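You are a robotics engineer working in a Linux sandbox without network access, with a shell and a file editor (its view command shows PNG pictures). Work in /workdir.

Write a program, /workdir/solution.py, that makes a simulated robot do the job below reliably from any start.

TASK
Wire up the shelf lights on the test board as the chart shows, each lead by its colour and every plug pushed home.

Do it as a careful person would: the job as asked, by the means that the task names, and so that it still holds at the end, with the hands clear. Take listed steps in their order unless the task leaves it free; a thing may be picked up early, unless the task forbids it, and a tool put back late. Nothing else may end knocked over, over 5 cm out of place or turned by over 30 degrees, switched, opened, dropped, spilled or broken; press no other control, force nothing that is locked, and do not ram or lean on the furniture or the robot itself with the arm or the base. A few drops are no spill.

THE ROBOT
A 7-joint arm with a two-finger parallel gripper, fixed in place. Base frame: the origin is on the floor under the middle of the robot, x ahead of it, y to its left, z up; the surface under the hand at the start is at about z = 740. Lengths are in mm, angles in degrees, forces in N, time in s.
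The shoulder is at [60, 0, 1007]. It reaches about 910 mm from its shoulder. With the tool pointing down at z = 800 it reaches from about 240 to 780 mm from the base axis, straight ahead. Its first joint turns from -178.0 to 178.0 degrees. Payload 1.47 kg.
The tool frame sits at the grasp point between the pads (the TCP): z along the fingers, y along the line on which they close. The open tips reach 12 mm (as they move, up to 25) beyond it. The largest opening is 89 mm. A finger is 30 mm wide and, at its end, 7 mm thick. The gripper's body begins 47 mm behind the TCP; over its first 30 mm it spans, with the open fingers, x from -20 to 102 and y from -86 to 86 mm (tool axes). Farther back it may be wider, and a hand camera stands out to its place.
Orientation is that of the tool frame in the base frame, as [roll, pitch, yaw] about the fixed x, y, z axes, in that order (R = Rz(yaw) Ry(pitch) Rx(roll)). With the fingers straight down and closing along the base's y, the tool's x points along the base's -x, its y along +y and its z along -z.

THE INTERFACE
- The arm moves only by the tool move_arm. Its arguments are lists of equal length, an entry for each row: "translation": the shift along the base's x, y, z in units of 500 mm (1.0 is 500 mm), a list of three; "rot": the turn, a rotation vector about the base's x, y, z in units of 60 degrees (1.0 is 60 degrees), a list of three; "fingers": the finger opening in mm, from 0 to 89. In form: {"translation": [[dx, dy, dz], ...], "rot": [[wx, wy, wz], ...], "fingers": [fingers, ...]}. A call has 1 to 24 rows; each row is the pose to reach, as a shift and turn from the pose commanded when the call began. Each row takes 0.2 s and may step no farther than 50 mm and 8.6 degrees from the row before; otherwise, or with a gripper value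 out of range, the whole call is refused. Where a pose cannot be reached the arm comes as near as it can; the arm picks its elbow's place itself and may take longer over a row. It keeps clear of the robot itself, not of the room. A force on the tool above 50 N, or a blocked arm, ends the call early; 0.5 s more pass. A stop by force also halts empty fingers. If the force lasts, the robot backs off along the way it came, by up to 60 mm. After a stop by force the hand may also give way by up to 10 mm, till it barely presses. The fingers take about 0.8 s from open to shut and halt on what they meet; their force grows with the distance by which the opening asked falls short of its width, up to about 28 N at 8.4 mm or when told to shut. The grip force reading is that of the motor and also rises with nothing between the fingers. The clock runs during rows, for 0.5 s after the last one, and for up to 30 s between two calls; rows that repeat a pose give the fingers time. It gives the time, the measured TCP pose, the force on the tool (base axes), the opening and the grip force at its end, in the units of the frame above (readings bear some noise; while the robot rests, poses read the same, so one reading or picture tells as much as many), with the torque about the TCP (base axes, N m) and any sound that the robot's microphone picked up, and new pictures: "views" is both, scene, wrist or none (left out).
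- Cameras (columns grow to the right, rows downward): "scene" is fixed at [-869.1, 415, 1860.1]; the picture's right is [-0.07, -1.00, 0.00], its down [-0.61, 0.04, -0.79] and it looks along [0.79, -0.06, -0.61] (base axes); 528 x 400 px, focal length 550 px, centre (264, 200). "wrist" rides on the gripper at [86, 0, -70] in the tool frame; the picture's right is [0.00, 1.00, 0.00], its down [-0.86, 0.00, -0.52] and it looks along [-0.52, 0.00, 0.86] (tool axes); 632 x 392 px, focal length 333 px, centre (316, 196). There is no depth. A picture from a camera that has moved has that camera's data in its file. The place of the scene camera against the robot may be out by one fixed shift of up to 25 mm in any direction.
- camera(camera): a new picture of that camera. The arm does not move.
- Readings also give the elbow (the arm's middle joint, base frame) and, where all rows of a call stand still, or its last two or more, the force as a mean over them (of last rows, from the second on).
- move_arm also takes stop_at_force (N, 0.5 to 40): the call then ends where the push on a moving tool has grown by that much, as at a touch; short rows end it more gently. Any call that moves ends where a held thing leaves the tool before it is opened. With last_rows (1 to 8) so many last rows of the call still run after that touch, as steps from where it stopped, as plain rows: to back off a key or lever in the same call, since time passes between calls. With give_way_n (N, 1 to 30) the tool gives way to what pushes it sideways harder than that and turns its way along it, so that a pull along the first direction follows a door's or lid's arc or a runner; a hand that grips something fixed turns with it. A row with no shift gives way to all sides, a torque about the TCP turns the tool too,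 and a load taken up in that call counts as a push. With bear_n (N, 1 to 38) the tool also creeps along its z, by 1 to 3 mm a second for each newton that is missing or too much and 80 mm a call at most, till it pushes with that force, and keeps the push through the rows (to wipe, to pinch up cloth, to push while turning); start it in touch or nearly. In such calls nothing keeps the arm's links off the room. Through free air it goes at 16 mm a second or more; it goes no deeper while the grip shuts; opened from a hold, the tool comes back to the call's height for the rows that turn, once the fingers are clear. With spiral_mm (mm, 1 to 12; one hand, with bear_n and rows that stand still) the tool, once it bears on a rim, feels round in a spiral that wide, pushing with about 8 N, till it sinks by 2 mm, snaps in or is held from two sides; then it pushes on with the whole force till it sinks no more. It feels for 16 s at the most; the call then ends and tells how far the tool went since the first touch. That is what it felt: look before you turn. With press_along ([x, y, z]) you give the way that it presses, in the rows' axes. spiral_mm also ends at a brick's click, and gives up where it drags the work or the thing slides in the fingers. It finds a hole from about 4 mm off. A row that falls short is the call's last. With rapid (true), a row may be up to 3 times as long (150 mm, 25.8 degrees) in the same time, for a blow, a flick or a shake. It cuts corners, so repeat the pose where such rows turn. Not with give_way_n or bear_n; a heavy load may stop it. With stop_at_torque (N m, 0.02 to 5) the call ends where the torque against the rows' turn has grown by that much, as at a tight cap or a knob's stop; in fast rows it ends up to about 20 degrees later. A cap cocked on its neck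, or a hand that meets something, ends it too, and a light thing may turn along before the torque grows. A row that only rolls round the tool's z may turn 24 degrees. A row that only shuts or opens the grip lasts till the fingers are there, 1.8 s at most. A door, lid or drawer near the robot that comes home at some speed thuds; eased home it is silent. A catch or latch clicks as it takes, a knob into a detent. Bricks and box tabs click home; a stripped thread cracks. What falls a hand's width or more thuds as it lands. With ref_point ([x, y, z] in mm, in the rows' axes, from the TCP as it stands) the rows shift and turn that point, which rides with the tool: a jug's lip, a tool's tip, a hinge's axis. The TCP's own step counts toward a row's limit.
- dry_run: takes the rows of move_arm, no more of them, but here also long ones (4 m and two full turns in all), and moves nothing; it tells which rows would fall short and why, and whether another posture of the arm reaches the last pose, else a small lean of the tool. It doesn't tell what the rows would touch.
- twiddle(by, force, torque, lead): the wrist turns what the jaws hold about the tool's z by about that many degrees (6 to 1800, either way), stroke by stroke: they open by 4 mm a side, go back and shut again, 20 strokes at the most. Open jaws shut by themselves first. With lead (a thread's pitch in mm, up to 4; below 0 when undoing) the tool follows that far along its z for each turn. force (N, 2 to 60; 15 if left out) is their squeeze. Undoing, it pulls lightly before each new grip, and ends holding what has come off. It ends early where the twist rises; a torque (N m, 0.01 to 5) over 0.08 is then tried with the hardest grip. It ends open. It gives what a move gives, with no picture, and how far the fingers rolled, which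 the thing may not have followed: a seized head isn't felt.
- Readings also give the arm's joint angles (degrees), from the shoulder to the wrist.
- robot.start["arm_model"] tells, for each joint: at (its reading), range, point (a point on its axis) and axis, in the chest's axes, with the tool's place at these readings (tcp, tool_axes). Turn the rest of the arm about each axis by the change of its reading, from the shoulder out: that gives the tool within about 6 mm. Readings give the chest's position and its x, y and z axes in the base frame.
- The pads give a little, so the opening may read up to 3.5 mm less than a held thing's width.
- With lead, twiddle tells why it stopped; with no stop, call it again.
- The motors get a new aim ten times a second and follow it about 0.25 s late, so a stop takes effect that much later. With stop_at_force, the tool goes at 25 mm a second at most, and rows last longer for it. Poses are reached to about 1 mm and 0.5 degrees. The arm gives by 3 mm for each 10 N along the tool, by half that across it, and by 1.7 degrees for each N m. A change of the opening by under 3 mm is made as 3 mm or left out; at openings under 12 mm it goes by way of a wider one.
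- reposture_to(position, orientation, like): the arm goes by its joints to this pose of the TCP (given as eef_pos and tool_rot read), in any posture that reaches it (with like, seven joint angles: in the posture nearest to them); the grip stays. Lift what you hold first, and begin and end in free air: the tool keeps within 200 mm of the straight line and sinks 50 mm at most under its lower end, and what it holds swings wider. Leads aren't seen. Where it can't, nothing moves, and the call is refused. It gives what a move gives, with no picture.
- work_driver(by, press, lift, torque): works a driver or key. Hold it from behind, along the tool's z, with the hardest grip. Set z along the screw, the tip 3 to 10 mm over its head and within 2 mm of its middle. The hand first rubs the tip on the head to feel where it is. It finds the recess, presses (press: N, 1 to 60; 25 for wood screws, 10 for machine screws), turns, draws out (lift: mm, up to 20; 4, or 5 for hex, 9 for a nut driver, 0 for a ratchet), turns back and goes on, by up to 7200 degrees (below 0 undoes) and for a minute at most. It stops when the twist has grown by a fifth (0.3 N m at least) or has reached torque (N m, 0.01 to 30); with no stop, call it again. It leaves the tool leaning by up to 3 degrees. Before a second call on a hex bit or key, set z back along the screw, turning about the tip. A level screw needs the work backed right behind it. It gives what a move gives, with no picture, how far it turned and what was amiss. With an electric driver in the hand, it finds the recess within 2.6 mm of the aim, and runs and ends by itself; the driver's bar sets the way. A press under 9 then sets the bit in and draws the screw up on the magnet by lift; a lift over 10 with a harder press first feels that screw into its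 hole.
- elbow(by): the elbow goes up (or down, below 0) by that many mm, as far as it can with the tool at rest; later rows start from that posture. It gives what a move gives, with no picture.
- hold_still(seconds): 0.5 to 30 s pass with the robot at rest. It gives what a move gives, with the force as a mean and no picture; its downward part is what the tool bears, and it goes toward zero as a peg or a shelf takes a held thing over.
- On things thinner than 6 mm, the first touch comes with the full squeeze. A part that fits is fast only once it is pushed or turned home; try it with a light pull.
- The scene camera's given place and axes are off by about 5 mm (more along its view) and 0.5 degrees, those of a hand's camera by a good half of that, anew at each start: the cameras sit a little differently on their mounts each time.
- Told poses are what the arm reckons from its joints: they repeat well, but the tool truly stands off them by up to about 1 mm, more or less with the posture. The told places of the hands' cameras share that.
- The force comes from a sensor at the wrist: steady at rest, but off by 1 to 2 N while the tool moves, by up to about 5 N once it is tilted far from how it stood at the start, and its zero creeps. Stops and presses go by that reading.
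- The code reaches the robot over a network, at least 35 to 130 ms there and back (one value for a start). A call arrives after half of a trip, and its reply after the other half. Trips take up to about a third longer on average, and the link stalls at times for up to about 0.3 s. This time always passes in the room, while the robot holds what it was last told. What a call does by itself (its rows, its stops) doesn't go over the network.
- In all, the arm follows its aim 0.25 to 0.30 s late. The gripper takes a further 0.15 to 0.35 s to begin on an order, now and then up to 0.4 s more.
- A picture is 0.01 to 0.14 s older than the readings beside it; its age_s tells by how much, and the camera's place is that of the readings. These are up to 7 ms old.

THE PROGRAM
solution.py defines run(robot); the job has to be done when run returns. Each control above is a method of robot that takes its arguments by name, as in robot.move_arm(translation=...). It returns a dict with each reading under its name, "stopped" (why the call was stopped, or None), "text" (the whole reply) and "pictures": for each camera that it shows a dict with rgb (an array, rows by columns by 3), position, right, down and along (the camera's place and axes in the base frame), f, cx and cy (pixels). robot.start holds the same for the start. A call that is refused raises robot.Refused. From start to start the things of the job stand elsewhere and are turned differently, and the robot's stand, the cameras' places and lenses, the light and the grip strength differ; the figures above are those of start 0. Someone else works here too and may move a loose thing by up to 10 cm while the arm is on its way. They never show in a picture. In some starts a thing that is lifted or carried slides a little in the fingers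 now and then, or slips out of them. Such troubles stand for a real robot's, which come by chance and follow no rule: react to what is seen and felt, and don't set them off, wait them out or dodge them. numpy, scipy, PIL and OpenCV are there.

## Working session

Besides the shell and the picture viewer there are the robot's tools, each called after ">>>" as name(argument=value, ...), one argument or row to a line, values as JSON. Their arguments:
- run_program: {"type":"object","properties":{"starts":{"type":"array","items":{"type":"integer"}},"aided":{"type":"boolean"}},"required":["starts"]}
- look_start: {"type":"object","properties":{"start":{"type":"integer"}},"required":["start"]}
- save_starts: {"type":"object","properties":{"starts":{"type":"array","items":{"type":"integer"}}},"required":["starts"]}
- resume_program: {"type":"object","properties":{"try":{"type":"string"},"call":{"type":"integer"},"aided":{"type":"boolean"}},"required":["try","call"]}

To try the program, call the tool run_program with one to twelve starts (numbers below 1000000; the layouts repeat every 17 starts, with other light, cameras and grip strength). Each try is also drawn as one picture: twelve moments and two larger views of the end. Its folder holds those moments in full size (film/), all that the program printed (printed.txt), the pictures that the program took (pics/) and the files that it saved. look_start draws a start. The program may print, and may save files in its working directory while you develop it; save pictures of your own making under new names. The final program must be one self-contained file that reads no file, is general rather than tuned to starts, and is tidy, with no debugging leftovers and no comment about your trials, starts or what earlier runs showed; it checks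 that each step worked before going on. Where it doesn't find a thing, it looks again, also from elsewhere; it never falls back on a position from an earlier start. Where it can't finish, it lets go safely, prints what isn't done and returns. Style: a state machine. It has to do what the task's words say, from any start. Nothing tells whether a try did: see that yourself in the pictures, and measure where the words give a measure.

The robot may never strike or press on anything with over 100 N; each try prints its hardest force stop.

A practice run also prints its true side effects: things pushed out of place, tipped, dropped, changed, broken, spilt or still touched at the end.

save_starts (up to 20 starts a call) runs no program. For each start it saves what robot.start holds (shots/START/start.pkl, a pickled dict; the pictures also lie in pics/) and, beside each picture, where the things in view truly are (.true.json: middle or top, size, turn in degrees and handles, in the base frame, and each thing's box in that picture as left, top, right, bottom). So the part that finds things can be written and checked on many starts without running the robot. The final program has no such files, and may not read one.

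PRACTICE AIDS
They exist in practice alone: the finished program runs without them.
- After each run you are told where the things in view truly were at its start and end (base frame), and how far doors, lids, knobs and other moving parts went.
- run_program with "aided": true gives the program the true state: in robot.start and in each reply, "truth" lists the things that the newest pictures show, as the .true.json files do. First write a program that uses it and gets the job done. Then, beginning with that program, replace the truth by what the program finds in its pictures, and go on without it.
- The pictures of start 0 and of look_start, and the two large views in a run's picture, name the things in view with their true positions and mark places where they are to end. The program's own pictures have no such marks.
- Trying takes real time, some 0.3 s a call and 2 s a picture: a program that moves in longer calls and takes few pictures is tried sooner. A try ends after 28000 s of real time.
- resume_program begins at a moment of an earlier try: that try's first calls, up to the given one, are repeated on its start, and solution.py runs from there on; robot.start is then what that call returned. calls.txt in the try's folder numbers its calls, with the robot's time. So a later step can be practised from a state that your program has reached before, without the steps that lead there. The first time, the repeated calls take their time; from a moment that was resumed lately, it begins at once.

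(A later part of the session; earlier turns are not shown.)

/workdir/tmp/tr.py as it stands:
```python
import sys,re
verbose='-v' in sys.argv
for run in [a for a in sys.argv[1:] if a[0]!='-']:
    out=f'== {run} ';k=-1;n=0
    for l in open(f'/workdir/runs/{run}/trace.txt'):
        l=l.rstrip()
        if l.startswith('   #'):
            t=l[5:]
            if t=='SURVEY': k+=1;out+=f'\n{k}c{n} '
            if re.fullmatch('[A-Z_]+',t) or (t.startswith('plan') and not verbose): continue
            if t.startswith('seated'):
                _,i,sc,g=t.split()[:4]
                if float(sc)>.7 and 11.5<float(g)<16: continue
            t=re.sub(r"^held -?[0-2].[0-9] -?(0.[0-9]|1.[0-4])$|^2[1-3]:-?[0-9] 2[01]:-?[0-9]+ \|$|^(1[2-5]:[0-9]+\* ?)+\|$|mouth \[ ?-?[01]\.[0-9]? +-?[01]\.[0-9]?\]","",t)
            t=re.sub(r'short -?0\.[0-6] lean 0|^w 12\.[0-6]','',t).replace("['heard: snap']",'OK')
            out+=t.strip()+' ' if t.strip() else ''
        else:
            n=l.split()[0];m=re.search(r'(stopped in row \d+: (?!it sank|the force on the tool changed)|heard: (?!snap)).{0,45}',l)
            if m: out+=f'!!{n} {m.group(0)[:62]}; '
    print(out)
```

>>> run_program(
  starts=[2,3,4,5,6,9,11,12,13,14,16],
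  aided=true,
)

```text
start 2: the program ran to its end; ended at 1677 s after 954 calls; force stops 0; side effects: none; picture: runs/011_start2/film.png
truly, at the start (base frame, mm): red lead middle [355.0, 267.0, 743.0]; red plug middle [378.0, 383.0, 746.0], turned -26.0 degrees; red plug middle [431.0, 347.0, 746.0], turned -24.0 degrees; yellow lead middle [275.0, 439.0, 742.0]; yellow plug middle [341.0, 533.0, 746.0], turned -51.0 degrees; yellow plug middle [381.0, 483.0, 746.0], turned -51.0 degrees; blue lead middle [560.0, 79.0, 744.0]; blue plug middle [582.0, 190.0, 746.0], turned -26.0 degrees; blue plug middle [638.0, 163.0, 746.0], turned -32.0 degrees; green lead middle [622.0, 71.0, 742.0]; green plug middle [699.0, 156.0, 746.0], turned -58.0 degrees; green plug middle [732.0, 101.0, 746.0], turned -58.0 degrees; black lead middle [451.0, 255.0, 744.0]; black plug middle [535.0, 333.0, 746.0], turned -63.0 degrees; black plug middle [564.0, 276.0, 746.0], turned -64.0 degrees
truly, at the end (base frame, mm): red lead middle [396.0, 449.0, 765.0]; red plug middle [327.0, 594.0, 784.0], turned -42.0 degrees; red plug middle [464.0, 456.0, 784.0], turned -43.0 degrees; yellow lead middle [378.0, 394.0, 764.0]; yellow plug middle [400.0, 520.0, 784.0], turned -45.0 degrees; yellow plug middle [499.0, 421.0, 784.0], turned -45.0 degrees; blue lead middle [531.0, 249.0, 759.0]; blue plug middle [535.0, 386.0, 784.0], turned -45.0 degrees; blue plug middle [665.0, 255.0, 784.0], turned -45.0 degrees; green lead middle [592.0, 190.0, 760.0]; green plug middle [601.0, 320.0, 784.0], turned -45.0 degrees; green plug middle [700.0, 219.0, 784.0], turned -44.0 degrees; black lead middle [529.0, 255.0, 759.0]; black plug middle [478.0, 303.0, 753.0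], turned -118.0 degrees; black plug middle [644.0, 133.0, 747.0], turned -56.0 degrees; short divider middle [178.0, 692.0, 767.0], turned 45.0 degrees
Not done: no black plug is home in socket 9 from the left.
Not done: no black plug is home in socket 10 from the left.
8 of 10 plugs are home.

start 3: the program ran to its end; ended at 1179 s after 715 calls; force stops 0; side effects: none; picture: runs/011_start3/film.png
truly, at the start (base frame, mm): red lead middle [330.0, 253.0, 744.0]; red plug middle [329.0, 367.0, 746.0], turned -15.0 degrees; red plug middle [391.0, 350.0, 747.0], turned -15.0 degrees; yellow lead middle [185.0, 441.0, 742.0]; yellow plug middle [285.0, 496.0, 746.0], turned -78.0 degrees; yellow plug middle [299.0, 433.0, 746.0], turned -78.0 degrees; blue lead middle [495.0, 21.0, 742.0]; blue plug middle [519.0, 132.0, 746.0], turned -28.0 degrees; blue plug middle [575.0, 102.0, 746.0], turned -28.0 degrees; green lead middle [602.0, -70.0, 742.0]; green plug middle [621.0, 42.0, 746.0], turned -26.0 degrees; green plug middle [679.0, 14.0, 746.0], turned -26.0 degrees; black lead middle [337.0, 252.0, 744.0]; black plug middle [434.0, 312.0, 746.0], turned -76.0 degrees; black plug middle [451.0, 252.0, 746.0], turned -75.0 degrees
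truly, at the end (base frame, mm): red lead middle [326.0, 385.0, 759.0]; red plug middle [326.0, 524.0, 783.0], turned -45.0 degrees; red plug middle [464.0, 386.0, 784.0], turned -45.0 degrees; yellow lead middle [396.0, 334.0, 766.0]; yellow plug middle [499.0, 351.0, 784.0], turned -45.0 degrees; yellow plug middle [400.0, 450.0, 784.0], turned -45.0 degrees; blue lead middle [529.0, 179.0, 763.0]; blue plug middle [535.0, 315.0, 784.0], turned -45.0 degrees; blue plug middle [666.0, 185.0, 784.0], turned -45.0 degrees; green lead middle [576.0, 127.0, 761.0]; green plug middle [600.0, 250.0, 784.0], turned -45.0 degrees; green plug middle [701.0, 149.0, 784.0], turned -45.0 degrees; black lead middle [698.0, 36.0, 782.0]; black plug middle [736.0, 114.0, 784.0], turned -44.0 degrees; black plug middle [796.0, 54.0, 784.0], turned 134.0 degrees; short divider middle [178.0, 621.0, 767.0], turned 45.0 degrees
10 of 10 plugs are home.

start 4: the program ran to its end; ended at 870 s after 562 calls; force stops 0; side effects: none; picture: runs/011_start4/film.png
truly, at the start (base frame, mm): red lead middle [349.0, -51.0, 742.0]; red plug middle [462.0, -35.0, 746.0], turned -98.0 degrees; red plug middle [453.0, -98.0, 746.0], turned -98.0 degrees; yellow lead middle [265.0, 31.0, 739.0]; yellow plug middle [369.0, 79.0, 746.0], turned -82.0 degrees; yellow plug middle [378.0, 17.0, 746.0], turned -82.0 degrees; blue lead middle [334.0, -391.0, 742.0]; blue plug middle [447.0, -373.0, 746.0], turned -97.0 degrees; blue plug middle [439.0, -436.0, 746.0], turned -97.0 degrees; green lead middle [393.0, -574.0, 742.0]; green plug middle [481.0, -502.0, 746.0], turned -67.0 degrees; green plug middle [506.0, -560.0, 746.0], turned -67.0 degrees; black lead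 middle [365.0, -255.0, 742.0]; black plug middle [465.0, -201.0, 746.0], turned -78.0 degrees; black plug middle [478.0, -263.0, 746.0], turned -78.0 degrees
truly, at the end (base frame, mm): red lead middle [452.0, -8.0, 761.0]; red plug middle [550.0, 90.0, 784.0], turned -89.0 degrees; red plug middle [551.0, -105.0, 784.0], turned -90.0 degrees; yellow lead middle [447.0, -89.0, 762.0]; yellow plug middle [551.0, -15.0, 784.0], turned -90.0 degrees; yellow plug middle [551.0, -155.0, 784.0], turned -90.0 degrees; blue lead middle [451.0, -297.0, 761.0]; blue plug middle [551.0, -205.0, 784.0], turned -90.0 degrees; green lead middle [447.0, -368.0, 762.0]; green plug middle [550.0, -298.0, 784.0], turned -90.0 degrees; short divider middle [515.0, 263.0, 767.0], turned 0.0 degrees; slotted block middle [515.0, 305.0, 749.0], turned -90.0 degrees; wiring chart middle [803.0, -149.0, 873.0], turned -86.0 degrees; compartment lid middle [350.0, 320.0, 752.0], turned -84.0 degrees
10 of 10 plugs are home.

start 5: the program ran to its end; ended at 1305 s after 797 calls; force stops 0; side effects: none; picture: runs/011_start5/film.png
truly, at the start (base frame, mm): red lead middle [408.0, 31.0, 744.0]; red plug middle [523.0, 35.0, 746.0], turned -102.0 degrees; red plug middle [505.0, -26.0, 746.0], turned -105.0 degrees; yellow lead middle [393.0, 92.0, 742.0]; yellow plug middle [479.0, 168.0, 746.0], turned -65.0 degrees; yellow plug middle [506.0, 110.0, 746.0], turned -67.0 degrees; blue lead middle [365.0, -339.0, 742.0]; blue plug middle [466.0, -303.0, 746.0], turned -97.0 degrees; blue plug middle [459.0, -366.0, 746.0], turned -97.0 degrees; green lead middle [260.0, -404.0, 738.0]; green plug middle [364.0, -358.0, 747.0], turned -83.0 degrees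; green plug middle [372.0, -421.0, 746.0], turned -83.0 degrees; black lead middle [379.0, -217.0, 742.0]; black plug middle [476.0, -156.0, 746.0], turned -74.0 degrees; black plug middle [494.0, -218.0, 746.0], turned -74.0 degrees
truly, at the end (base frame, mm): red lead middle [453.0, 43.0, 761.0]; red plug middle [551.0, 140.0, 784.0], turned -90.0 degrees; red plug middle [551.0, -55.0, 784.0], turned -90.0 degrees; yellow lead middle [447.0, -36.0, 762.0]; yellow plug middle [551.0, 35.0, 784.0], turned -90.0 degrees; yellow plug middle [551.0, -105.0, 784.0], turned -90.0 degrees; blue lead middle [515.0, -230.0, 780.0]; blue plug middle [551.0, -155.0, 784.0], turned -89.0 degrees; blue plug middle [551.0, -340.0, 784.0], turned 90.0 degrees; green lead middle [491.0, -276.0, 772.0]; green plug middle [551.0, -389.0, 784.0], turned 89.0 degrees; green plug middle [551.0, -248.0, 784.0], turned -90.0 degrees; black lead middle [461.0, -493.0, 764.0]; black plug middle [551.0, -525.0, 784.0], turned -90.0 degrees; black plug middle [551.0, -440.0, 784.0], turned -90.0 degrees; short divider middle [515.0, 313.0, 767.0], turned 0.0 degrees
10 of 10 plugs are home.

start 6: the program ran to its end; ended at 843 s after 520 calls; force stops 0; side effects: none; picture: runs/011_start6/film.png
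truly, at the start (base frame, mm): red lead middle [342.0, 341.0, 742.0]; red plug middle [354.0, 454.0, 746.0], turned -24.0 degrees; red plug middle [414.0, 430.0, 746.0], turned -22.0 degrees; yellow lead middle [171.0, 449.0, 742.0]; yellow plug middle [227.0, 548.0, 746.0], turned -46.0 degrees; yellow plug middle [272.0, 502.0, 746.0], turned -46.0 degrees; blue lead middle [516.0, 118.0, 742.0]; blue plug middle [598.0, 198.0, 746.0], turned -62.0 degrees; blue plug middle [628.0, 142.0, 746.0], turned -62.0 degrees; green lead middle [516.0, -11.0, 737.0]; green plug middle [594.0, 72.0, 746.0], turned -59.0 degrees; green plug middle [626.0, 17.0, 746.0], turned -59.0 degrees; black lead middle [338.0, 284.0, 743.0]; black plug middle [414.0, 369.0, 746.0], turned -57.0 degrees; black plug middle [448.0, 315.0, 746.0], turned -59.0 degrees; wiring chart middle [650.0, 635.0, 873.0], turned -38.0 degrees
truly, at the end (base frame, mm): red lead middle [326.0, 456.0, 761.0]; red plug middle [326.0, 595.0, 784.0], turned -45.0 degrees; red plug middle [464.0, 457.0, 784.0], turned -45.0 degrees; yellow lead middle [377.0, 397.0, 762.0]; yellow plug middle [400.0, 521.0, 784.0], turned -45.0 degrees; yellow plug middle [499.0, 422.0, 784.0], turned -45.0 degrees; blue lead middle [529.0, 251.0, 761.0]; blue plug middle [535.0, 386.0, 784.0], turned -45.0 degrees; blue plug middle [665.0, 255.0, 784.0], turned -45.0 degrees; green lead middle [576.0, 198.0, 762.0]; green plug middle [600.0, 320.0, 784.0], turned -45.0 degrees; green plug middle [701.0, 220.0, 784.0], turned -45.0 degrees; black lead middle [701.0, 85.0, 762.0]; black plug middle [796.0, 125.0, 784.0], turned -46.0 degrees; black plug middle [736.0, 185.0, 784.0], turned -45.0 degrees; short divider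 middle [178.0, 692.0, 767.0], turned 45.0 degrees
10 of 10 plugs are home.

start 9: the program ran to its end; ended at 835 s after 534 calls; force stops 0; side effects: none; picture: runs/011_start9/film.png
truly, at the start (base frame, mm): red lead middle [306.0, 312.0, 742.0]; red plug middle [390.0, 396.0, 746.0], turned -72.0 degrees; red plug middle [410.0, 335.0, 746.0], turned -72.0 degrees; yellow lead middle [198.0, 294.0, 742.0]; yellow plug middle [222.0, 405.0, 746.0], turned -28.0 degrees; yellow plug middle [277.0, 375.0, 746.0], turned -28.0 degrees; blue lead middle [426.0, 73.0, 743.0]; blue plug middle [527.0, 129.0, 746.0], turned -71.0 degrees; blue plug middle [539.0, 65.0, 746.0], turned -78.0 degrees; green lead middle [613.0, 32.0, 742.0]; green plug middle [657.0, 137.0, 746.0], turned -39.0 degrees; green plug middle [707.0, 97.0, 746.0], turned -39.0 degrees; black lead middle [439.0, 157.0, 742.0]; black plug middle [464.0, 269.0, 746.0], turned -26.0 degrees; black plug middle [519.0, 238.0, 746.0], turned -30.0 degrees
truly, at the end (base frame, mm): red lead middle [331.0, 380.0, 761.0]; red plug middle [326.0, 524.0, 784.0], turned -45.0 degrees; red plug middle [464.0, 386.0, 784.0], turned -45.0 degrees; yellow lead middle [376.0, 325.0, 762.0]; yellow plug middle [399.0, 449.0, 784.0], turned -45.0 degrees; yellow plug middle [499.0, 351.0, 784.0], turned -45.0 degrees; blue lead middle [529.0, 180.0, 764.0]; blue plug middle [535.0, 315.0, 784.0], turned -45.0 degrees; blue plug middle [666.0, 185.0, 784.0], turned -45.0 degrees; green lead middle [576.0, 127.0, 761.0]; green plug middle [600.0, 250.0, 784.0], turned -45.0 degrees; green plug middle [701.0, 149.0, 784.0], turned -45.0 degrees; black lead middle [701.0,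 14.0, 762.0]; black plug middle [796.0, 54.0, 784.0], turned -46.0 degrees; black plug middle [736.0, 114.0, 784.0], turned -45.0 degrees; short divider middle [178.0, 621.0, 767.0], turned 45.0 degrees
10 of 10 plugs are home.

start 11: the program ran to its end; ended at 764 s after 482 calls; force stops 0; side effects: none; picture: runs/011_start11/film.png
truly, at the start (base frame, mm): red lead middle [229.0, 320.0, 743.0]; red plug middle [324.0, 384.0, 746.0], turned -69.0 degrees; red plug middle [343.0, 323.0, 746.0], turned -72.0 degrees; yellow lead middle [186.0, 391.0, 743.0]; yellow plug middle [168.0, 503.0, 746.0], turned -6.0 degrees; yellow plug middle [232.0, 497.0, 746.0], turned -8.0 degrees; blue lead middle [484.0, 44.0, 742.0]; blue plug middle [525.0, 151.0, 746.0], turned -37.0 degrees; blue plug middle [576.0, 112.0, 746.0], turned -37.0 degrees; green lead middle [604.0, 37.0, 742.0]; green plug middle [641.0, 145.0, 746.0], turned -36.0 degrees; green plug middle [693.0, 107.0, 746.0], turned -36.0 degrees; black lead middle [415.0, 178.0, 742.0]; black plug middle [411.0, 292.0, 746.0], turned -14.0 degrees; black plug middle [473.0, 276.0, 746.0], turned -14.0 degrees
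truly, at the end (base frame, mm): red lead middle [288.0, 422.0, 761.0]; red plug middle [291.0, 559.0, 784.0], turned -45.0 degrees; red plug middle [429.0, 422.0, 784.0], turned -45.0 degrees; yellow lead middle [345.0, 358.0, 761.0]; yellow plug middle [365.0, 485.0, 784.0], turned -45.0 degrees; yellow plug middle [464.0, 386.0, 784.0], turned -45.0 degrees; blue lead middle [494.0, 215.0, 761.0]; blue plug middle [499.0, 351.0, 784.0], turned -45.0 degrees; blue plug middle [630.0, 220.0, 784.0], turned -45.0 degrees; green lead middle [540.0, 162.0, 762.0]; green plug middle [565.0, 285.0, 784.0], turned -45.0 degrees; green plug middle [665.0, 185.0, 784.0], turned -45.0 degrees; black lead middle [665.0, 50.0, 763.0]; black plug middle [761.0, 89.0, 784.0], turned -45.0 degrees; black plug middle [701.0, 149.0, 784.0], turned -45.0 degrees; short divider middle [143.0, 656.0, 767.0], turned 45.0 degrees
10 of 10 plugs are home.

start 12: the program ran to its end; ended at 882 s after 519 calls; force stops 0; side effects: none; picture: runs/011_start12/film.png
truly, at the start (base frame, mm): red lead middle [347.0, 298.0, 745.0]; red plug middle [425.0, 383.0, 746.0], turned -59.0 degrees; red plug middle [457.0, 326.0, 746.0], turned -60.0 degrees; yellow lead middle [247.0, 329.0, 743.0]; yellow plug middle [246.0, 444.0, 746.0], turned -16.0 degrees; yellow plug middle [305.0, 424.0, 746.0], turned -15.0 degrees; blue lead middle [587.0, 115.0, 742.0]; blue plug middle [680.0, 181.0, 746.0], turned -71.0 degrees; blue plug middle [701.0, 120.0, 746.0], turned -71.0 degrees; green lead middle [580.0, -23.0, 742.0]; green plug middle [656.0, 61.0, 746.0], turned -58.0 degrees; green plug middle [689.0, 8.0, 746.0], turned -58.0 degrees; black lead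 middle [495.0, 182.0, 742.0]; black plug middle [519.0, 294.0, 746.0], turned -28.0 degrees; black plug middle [575.0, 264.0, 746.0], turned -28.0 degrees
truly, at the end (base frame, mm): red lead middle [365.0, 427.0, 774.0]; red plug middle [499.0, 422.0, 784.0], turned -45.0 degrees; red plug middle [361.0, 559.0, 784.0], turned -44.0 degrees; yellow lead middle [412.0, 361.0, 762.0]; yellow plug middle [436.0, 485.0, 784.0], turned -45.0 degrees; yellow plug middle [534.0, 386.0, 784.0], turned -45.0 degrees; blue lead middle [564.0, 215.0, 761.0]; blue plug middle [570.0, 351.0, 784.0], turned -45.0 degrees; blue plug middle [701.0, 220.0, 784.0], turned -45.0 degrees; green lead middle [611.0, 162.0, 762.0]; green plug middle [636.0, 285.0, 784.0], turned -45.0 degrees; green plug middle [736.0, 185.0, 784.0], turned -45.0 degrees; black plug middle [772.0, 149.0, 784.0], turned -45.0 degrees; short divider middle [214.0, 656.0, 767.0], turned 45.0 degrees; short divider middle [184.0, 686.0, 767.0], turned 45.0 degrees; slotted block middle [184.0, 686.0, 749.0], turned -45.0 degrees
10 of 10 plugs are home.

start 13: the program ran to its end; ended at 794 s after 509 calls; force stops 0; side effects: none; picture: runs/011_start13/film.png
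truly, at the start (base frame, mm): red lead middle [293.0, 287.0, 742.0]; red plug middle [390.0, 346.0, 746.0], turned -75.0 degrees; red plug middle [407.0, 284.0, 746.0], turned -75.0 degrees; yellow lead middle [185.0, 391.0, 742.0]; yellow plug middle [277.0, 459.0, 746.0], turned -70.0 degrees; yellow plug middle [299.0, 399.0, 746.0], turned -70.0 degrees; blue lead middle [536.0, 44.0, 742.0]; blue plug middle [582.0, 148.0, 746.0], turned -40.0 degrees; blue plug middle [631.0, 107.0, 746.0], turned -40.0 degrees; green lead middle [657.0, -25.0, 742.0]; green plug middle [682.0, 87.0, 746.0], turned -29.0 degrees; green plug middle [738.0, 56.0, 746.0], turned -29.0 degrees; black lead middle [487.0, 130.0, 742.0]; black plug middle [514.0, 241.0, 746.0], turned -30.0 degrees; black plug middle [569.0, 209.0, 746.0], turned -30.0 degrees; short divider middle [178.0, 621.0, 767.0], turned 45.0 degrees
truly, at the end (base frame, mm): red lead middle [325.0, 386.0, 760.0]; red plug middle [326.0, 524.0, 784.0], turned -45.0 degrees; red plug middle [464.0, 386.0, 784.0], turned -45.0 degrees; yellow lead middle [397.0, 333.0, 766.0]; yellow plug middle [499.0, 351.0, 784.0], turned -45.0 degrees; yellow plug middle [400.0, 449.0, 784.0], turned -44.0 degrees; blue lead middle [530.0, 179.0, 761.0]; blue plug middle [535.0, 315.0, 784.0], turned -45.0 degrees; blue plug middle [665.0, 185.0, 784.0], turned -45.0 degrees; green lead middle [576.0, 127.0, 762.0]; green plug middle [601.0, 250.0, 784.0], turned -45.0 degrees; green plug middle [701.0, 149.0, 784.0], turned -45.0 degrees; black lead middle [701.0, 14.0, 762.0]; black plug middle [796.0, 54.0, 784.0], turned -45.0 degrees; black plug middle [736.0, 114.0, 783.0], turned -45.0 degrees; short divider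 middle [178.0, 621.0, 767.0], turned 45.0 degrees
10 of 10 plugs are home.

start 14: the program ran to its end; ended at 1372 s after 762 calls; force stops 0; side effects: none; picture: runs/011_start14/film.png
truly, at the start (base frame, mm): red lead middle [352.0, 48.0, 743.0]; red plug middle [458.0, 49.0, 746.0], turned -110.0 degrees; red plug middle [455.0, -17.0, 746.0], turned -106.0 degrees; yellow lead middle [327.0, 138.0, 744.0]; yellow plug middle [446.0, 150.0, 746.0], turned -96.0 degrees; yellow plug middle [423.0, 90.0, 746.0], turned -97.0 degrees; blue lead middle [386.0, -221.0, 743.0]; blue plug middle [485.0, -267.0, 747.0], turned -129.0 degrees; blue plug middle [451.0, -320.0, 746.0], turned -128.0 degrees; green lead middle [395.0, -408.0, 742.0]; green plug middle [506.0, -434.0, 746.0], turned -120.0 degrees; green plug middle [474.0, -490.0, 746.0], turned -120.0 degrees; black lead middle [409.0, -202.0, 744.0]; black plug middle [508.0, -146.0, 746.0], turned -81.0 degrees; black plug middle [523.0, -210.0, 746.0], turned -76.0 degrees
truly, at the end (base frame, mm): red lead middle [465.0, 50.0, 757.0]; red plug middle [551.0, 140.0, 784.0], turned -90.0 degrees; red plug middle [551.0, -55.0, 784.0], turned -90.0 degrees; yellow lead middle [483.0, -9.0, 765.0]; yellow plug middle [551.0, -104.0, 784.0], turned -91.0 degrees; yellow plug middle [551.0, 35.0, 784.0], turned 90.0 degrees; blue lead middle [451.0, -247.0, 762.0]; blue plug middle [551.0, -155.0, 784.0], turned -89.0 degrees; blue plug middle [551.0, -340.0, 784.0], turned -90.0 degrees; green lead middle [447.0, -320.0, 762.0]; green plug middle [551.0, -248.0, 784.0], turned -90.0 degrees; green plug middle [551.0, -390.0, 784.0], turned -90.0 degrees; black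 lead middle [527.0, -512.0, 767.0]; black plug middle [551.0, -440.0, 784.0], turned -90.0 degrees; black plug middle [551.0, -525.0, 784.0], turned 90.0 degrees; wiring chart middle [804.0, -237.0, 873.0], turned -97.0 degrees
10 of 10 plugs are home.

start 16: the program ran to its end; ended at 1153 s after 686 calls; force stops 0; side effects: none; picture: runs/011_start16/film.png
truly, at the start (base frame, mm): red lead middle [364.0, -182.0, 745.0]; red plug middle [442.0, -105.0, 746.0], turned -58.0 degrees; red plug middle [479.0, -156.0, 746.0], turned -69.0 degrees; yellow lead middle [407.0, 38.0, 742.0]; yellow plug middle [513.0, 79.0, 746.0], turned -85.0 degrees; yellow plug middle [519.0, 15.0, 746.0], turned -85.0 degrees; blue lead middle [355.0, -388.0, 742.0]; blue plug middle [469.0, -395.0, 746.0], turned -110.0 degrees; blue plug middle [447.0, -455.0, 746.0], turned -110.0 degrees; green lead middle [275.0, -406.0, 741.0]; green plug middle [389.0, -401.0, 746.0], turned -104.0 degrees; green plug middle [374.0, -463.0, 746.0], turned -104.0 degrees; black lead middle [363.0, -201.0, 742.0]; black plug middle [484.0, -226.0, 746.0], turned -113.0 degrees; black plug middle [437.0, -275.0, 746.0], turned -113.0 degrees; short divider middle [515.0, 263.0, 767.0], turned 0.0 degrees
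truly, at the end (base frame, mm): red lead middle [451.0, -7.0, 763.0]; red plug middle [550.0, 90.0, 783.0], turned -89.0 degrees; red plug middle [551.0, -105.0, 784.0], turned -90.0 degrees; yellow lead middle [447.0, -86.0, 761.0]; yellow plug middle [551.0, -15.0, 784.0], turned -90.0 degrees; yellow plug middle [551.0, -155.0, 784.0], turned -90.0 degrees; blue lead middle [456.0, -305.0, 774.0]; blue plug middle [551.0, -390.0, 784.0], turned 93.0 degrees; blue plug middle [551.0, -205.0, 784.0], turned -90.0 degrees; green lead middle [447.0, -369.0, 762.0]; green plug middle [551.0, -298.0, 784.0], turned -90.0 degrees; green plug middle [551.0, -440.0, 784.0], turned -90.0 degrees; black lead middle [456.0, -533.0, 762.0]; black plug middle [551.0, -575.0, 784.0], turned -90.0 degrees; black plug middle [551.0, -490.0, 784.0], turned -90.0 degrees; short divider middle [515.0, 263.0, 767.0], turned 0.0 degrees
10 of 10 plugs are home.
```

```bash
cd /workdir && cp solution.py tmp/v5_dev.py && python tmp/tr.py 011_start2 | sed -E 's/[0-9]+:-?[0-9]+\*? //g; s/\| //g' | cut -c1-170; python tmp/mos.py 011_start2:0,2,3,4,6,8,10,12,15,18,22,26,32,38,44
```

```text
== 011_start2 felt [740.1 740.1] [  45.   663.9  784.1 -142.5  294. ] 0.19 dldlueueaa 
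0c32 yellow (278,46) -6 > (292,229) 
1c50 yellow (216,64) 13 > (252,229) short -1.0 lean 0 
2c70 black (0,50) -21 > (-2,229) 
3c88 red (145,127) 15 > 0 OK 
4c128 black (8,181) -72 > (7,229) 
5c147 red (63,75) -43 > 2 OK 
6c184 yellow (254,229) 2 > 3 OK 
7c220 yellow (314,230) 90 > 1 OK 
8c257 green (-241,61) -13 > (-277,229) 
9c277 blue (-134,119) 18 > 4 OK 
10c316 blue (-188,97) -54 > 6 OK 
11c355 green (-264,221) 36 > 5 OK 
12c396 green (-296,102) -61 > 7 OK 
13c433 black (-2,240) -62 > 8 SETBACK! 
14c456 black (-106,94) 33 > (-72,229) link 24 short 2.6 lean 0 SETBACK! 
15c471 black (-106,94) 34 > (-52,229) link 28 w 2.8 SETBACK! 
16c493 black (61,166) -142 > 8 short -0.9 lean 0 SETBACK! 
17c517 black (-99,172) 17 > 8 SETBACK! 
18c538 black (-184,156) -9 > (-122,229) link 3 short 8.6 lean 0 SETBACK! 
19c552 black (60,108) 36 > 8 w 4.4 SETBACK! 
20c569 black (-186,156) -7 > 8 short -0.7 lean 0 SETBACK! 
21c591 black (30,121) 63 > 8 SETBACK! 
22c602 black (-183,132) 17 > 8 SETBACK! 
23c614 black (68,88) 39 > (-2,229) link 3 SETBACK! 
24c630 black (-178,156) -64 > 9 short 7.9 lean 0 SETBACK! 
25c644 black (-106,168) -107 > 8 SETBACK! 
26c656 black (57,101) 38 > 8 SETBACK! 
27c668 black (-183,146) -178 > 8 SETBACK! 
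28c679 black (-179,158) -73 > 9 short 8.0 lean 0 SETBACK! 
29c694 black (41,107) -136 > 8 SETBACK! 
30c706 black (68,87) 29 > 8 w 3.6 SETBACK! 
31c724 black (27,125) -107 > 8 SETBACK! 
32c735 black (-141,168) 102 > 9 SETBACK! 
33c747 black (-16,146) 49 > 8 SETBACK! 
34c759 black (68,89) -141 > 8 SETBACK! 
35c770 black (27,125) -107 > 8 SETBACK! 
36c782 black (13,127) 82 > (-137,229) link 6 SETBACK! 
37c794 black (-183,145) -176 > 9 SETBACK! 
38c806 black (-181,132) 15 > 9 SETBACK! 
39c828 black (-210,105) 1 > 9 short 1.3 lean 0 w 2.8 SETBACK! 
40c845 black (-177,120) 28 > 8 SETBACK! 
41c867 black (-193,104) 10 > 9 SETBACK! 
42c890 black (-232,102) -24 > 8 !!905 stopped in row 1: the held thing left the tool; the commanded ; SETBACK! 
43c912 seated 7 0.96 16.0 black (-219,119) -13 > 8 short 7.5 lean 0 short 9.2 lean 8 SETBACK! 
44c930 seated 3 0.96 16.0 black (-218,119) -13 > 8 short 6.5 lean 0 short 8.1 lean 8 SETBACK! 
45c948 
```

View /workdir/tmp/a.png

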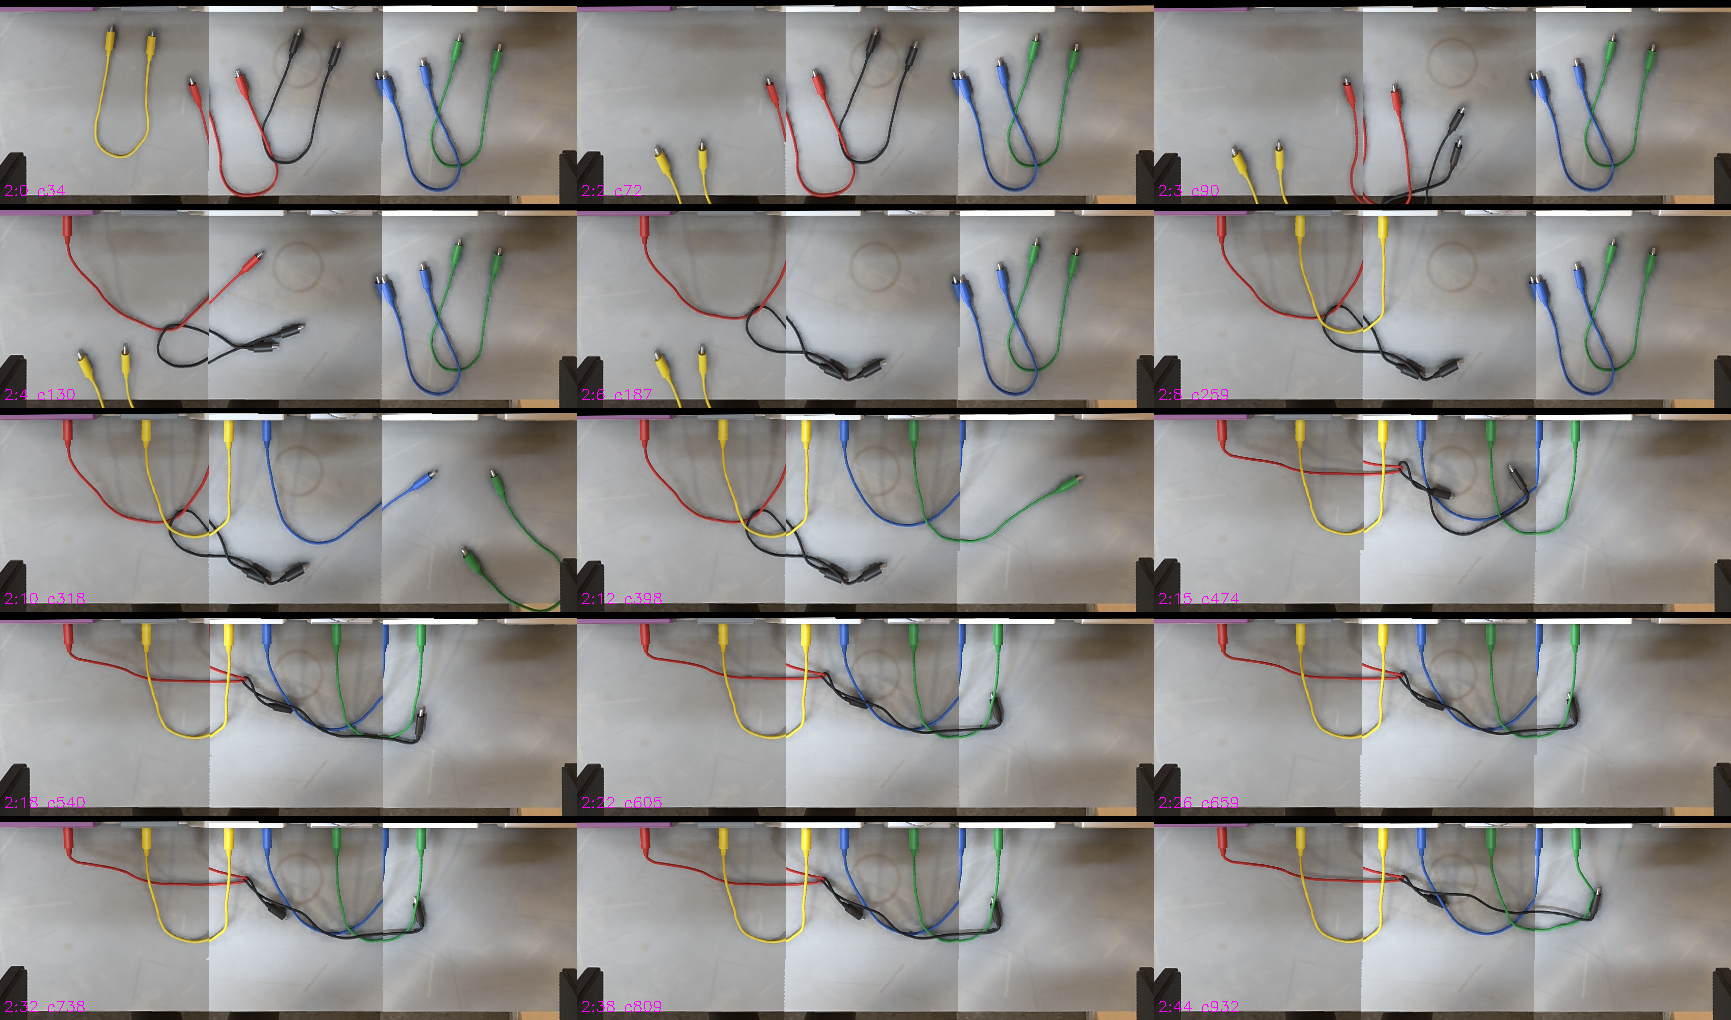

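```bash
cd /workdir
cat > tmp/s.sh <<'E'
#!/bin/bash
python /workdir/tmp/tr.py "$@" | sed -E 's/[0-9]+:-?[0-9]+\*? //g; s/\| //g; s/felt .*//; s/short -?[01]\.[0-9] lean 0 //; s/seated [0-9] 0.9[0-9] 16.[05] //g; s/; the commanded ;//' | cut -c1-190 | awk '/^==/{printf "\n%s ",$0;next} {sub(/c[0-9]+ /," "); gsub(/yellow/,"Y");gsub(/red /,"R ");gsub(/black/,"K");gsub(/blue/,"B");gsub(/green/,"G");gsub(/SETBACK!/,"X"); if ($0 ~ /X|!!|HELD|SPIRAL|AGAIN|link|UNPL|SHOVE|COLOUR/) printf "[%s] ",$0; else {n=split($0,a," "); printf "%s%s>%s%s ",a[1],a[2],($0~/OK/?a[6]:"p"),($0~/LIFT/?"^":"")}}'; echo
E
chmod +x tmp/s.sh; tmp/s.sh 011_start{3,5,14,16}; python tmp/mos.py 011_start{3,5,14,16}:0 010_start{1,15,10}:0 011_start{4,6,9,11,12,13}:0 010_start7:0 009_start8:0
```

```text
== 011_start3  0B>p 1B>p 2G>5 3G>7 4Y>p 5Y>p 6K>p 7B>4 8B>6 9K>p [10 AGAIN ['K'] AGAIN ['K'] R (207,180) 16 > 0 short 5.9 lean 0 X ] [11 AGAIN ['K'] AGAIN ['K'] AGAIN ['K'] AGAIN ['K'] R (179,212) 27 > 2 mouth [-0.5 -0. ] OK ] 12R>0 [13 AGAIN ['K'] AGAIN ['K'] AGAIN ['K'] AGAIN ['K'] Y (307,227) 1 > 1 mouth [-0.3 -0. ] OK ] [14 AGAIN ['K'] AGAIN ['K'] AGAIN ['K'] AGAIN ['K'] Y (380,216) 81 > 3 OK ] [15 AGAIN ['K'] AGAIN ['K'] AGAIN ['K'] AGAIN ['K'] K (136,259) -1 > 8 held -1.1 1.5 mouth [-0.4  2.2] [] X ] [16 AGAIN ['K'] AGAIN ['K'] K (-74,277) 177 > 9 X ] [17 AGAIN ['K'] AGAIN ['K'] AGAIN ['K'] AGAIN ['K'] K (-27,138) 43 > 8 OK ] [18 AGAIN ['K'] AGAIN ['K'] AGAIN ['K'] AGAIN ['K'] K (-244,18) 0 > (-249,165) link 50 w 2.7 X ] 19K>9 20>p 
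== 011_start5  0Y>p 1Y>p 2R>0 3R>2 4Y>3 5Y>1 6K>p 7K>p 8G>p 9B>p 10B>p 11G>5 12B>p [13 G (-229,286) -106 > 7 held -5.2 3.2 held 1.0 -2.3 held 0.8 -2.7 HELD [ 7.5  0.  20.5] 7.3 mouth [-0.6 -2.3] OK ] [14 B (-119,206) 128 > (-107,228) link 15 short 2.9 lean 0 X ] [15 B (-120,206) 133 > (-107,228) link 3 w 2.9 X ] 16B>p [17 K (-63,223) -25 > 8 X ] 18K>8 19K>9 [20 B (-106,221) 123 > (-102,228) link 20 short 3.0 lean 0 X ] [21 B (-107,222) 126 > (-97,228) link 33 w 2.4 X ] [22 B (-119,281) 165 > (-67,228) link 5 w 3.6 X ] [23 B (-51,264) 139 > 4 held 1.7 -4.5 held 1.3 -3.8 held 1.6 -4.3 HELD [ 8.4  0.  19.4] 11.9 mouth [-0.6 -2.2] [] X ] 24B>4 [25 B (-19,109) -134 > 6 held 0.6 -3.9 held 0.4 -3.6 held 0.6 -3.3 HELD [ 7.2  0.  20.7] 10.2 mouth [-0.9 -2.8] OK ] 26>p 
== 011_start14  0Y>p 1Y>p 2R>2 3R>0 [4 Y (341,195) 103 > (257,228) link 3 w 2.8 X ] [5 Y (302,240) 113 > (292,228) link 11 w 2.8 X ] 6Y>3 [7 Y (101,195) -142 > 1 held 1.1 -5.2 held 1.5 -5.8 held 1.1 -5.3 HELD [ 7.7  0.  19.8] 13.6 X ] [8 Y (168,75) -5 > 1 held -2.6 -5.2 held -0.4 -7.0 held -2.5 -5.1 HELD [ 4.6  0.  19.6] 12.5 X ] [9 Y (225,81) -3 > 1 held -1.9 -6.2 held -1.8 -6.2 held -5.8 -2.8 HELD [ 5.5  0.  15.6] 15.1 mouth [-0.  -5.5] [] X ] [10 Y (274,95) 33 > 1 held -3.9 -1.9 held -0.8 -5.9 held -4.1 -2.5 HELD [ 3.3  0.  18.2] 6.0 X ] 11Y>1 12K>p 13K>p 14B>4 15B>6 16G>5 17K>p 18G>7 19K>8 [20 K (-3,159) 148 > (-157,228) link 6 w 2.4 X ] 21K>9 22seated>p 
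== 011_start16  0R>p 1R>p 2Y>3 3Y>1 [4 R (73,226) -4 > 2 held 0.6 2.5 held 0.8 2.8 held 0.6 2.3 HELD [ 8.3  0.  21.4] -8.6 [] X ] 5R>0 6R>2 7B>p 8B>p 9G>p 10G>p 11K>8 12K>9 13G>5 14B>p 15G>7 16B>4 [17 B (-114,182) -19 > 6 short 10.4 lean 0 X ] [18 B (-113,179) -79 > (42,227) link 3 w 2.3 X ] 19B>6 20>p 
```

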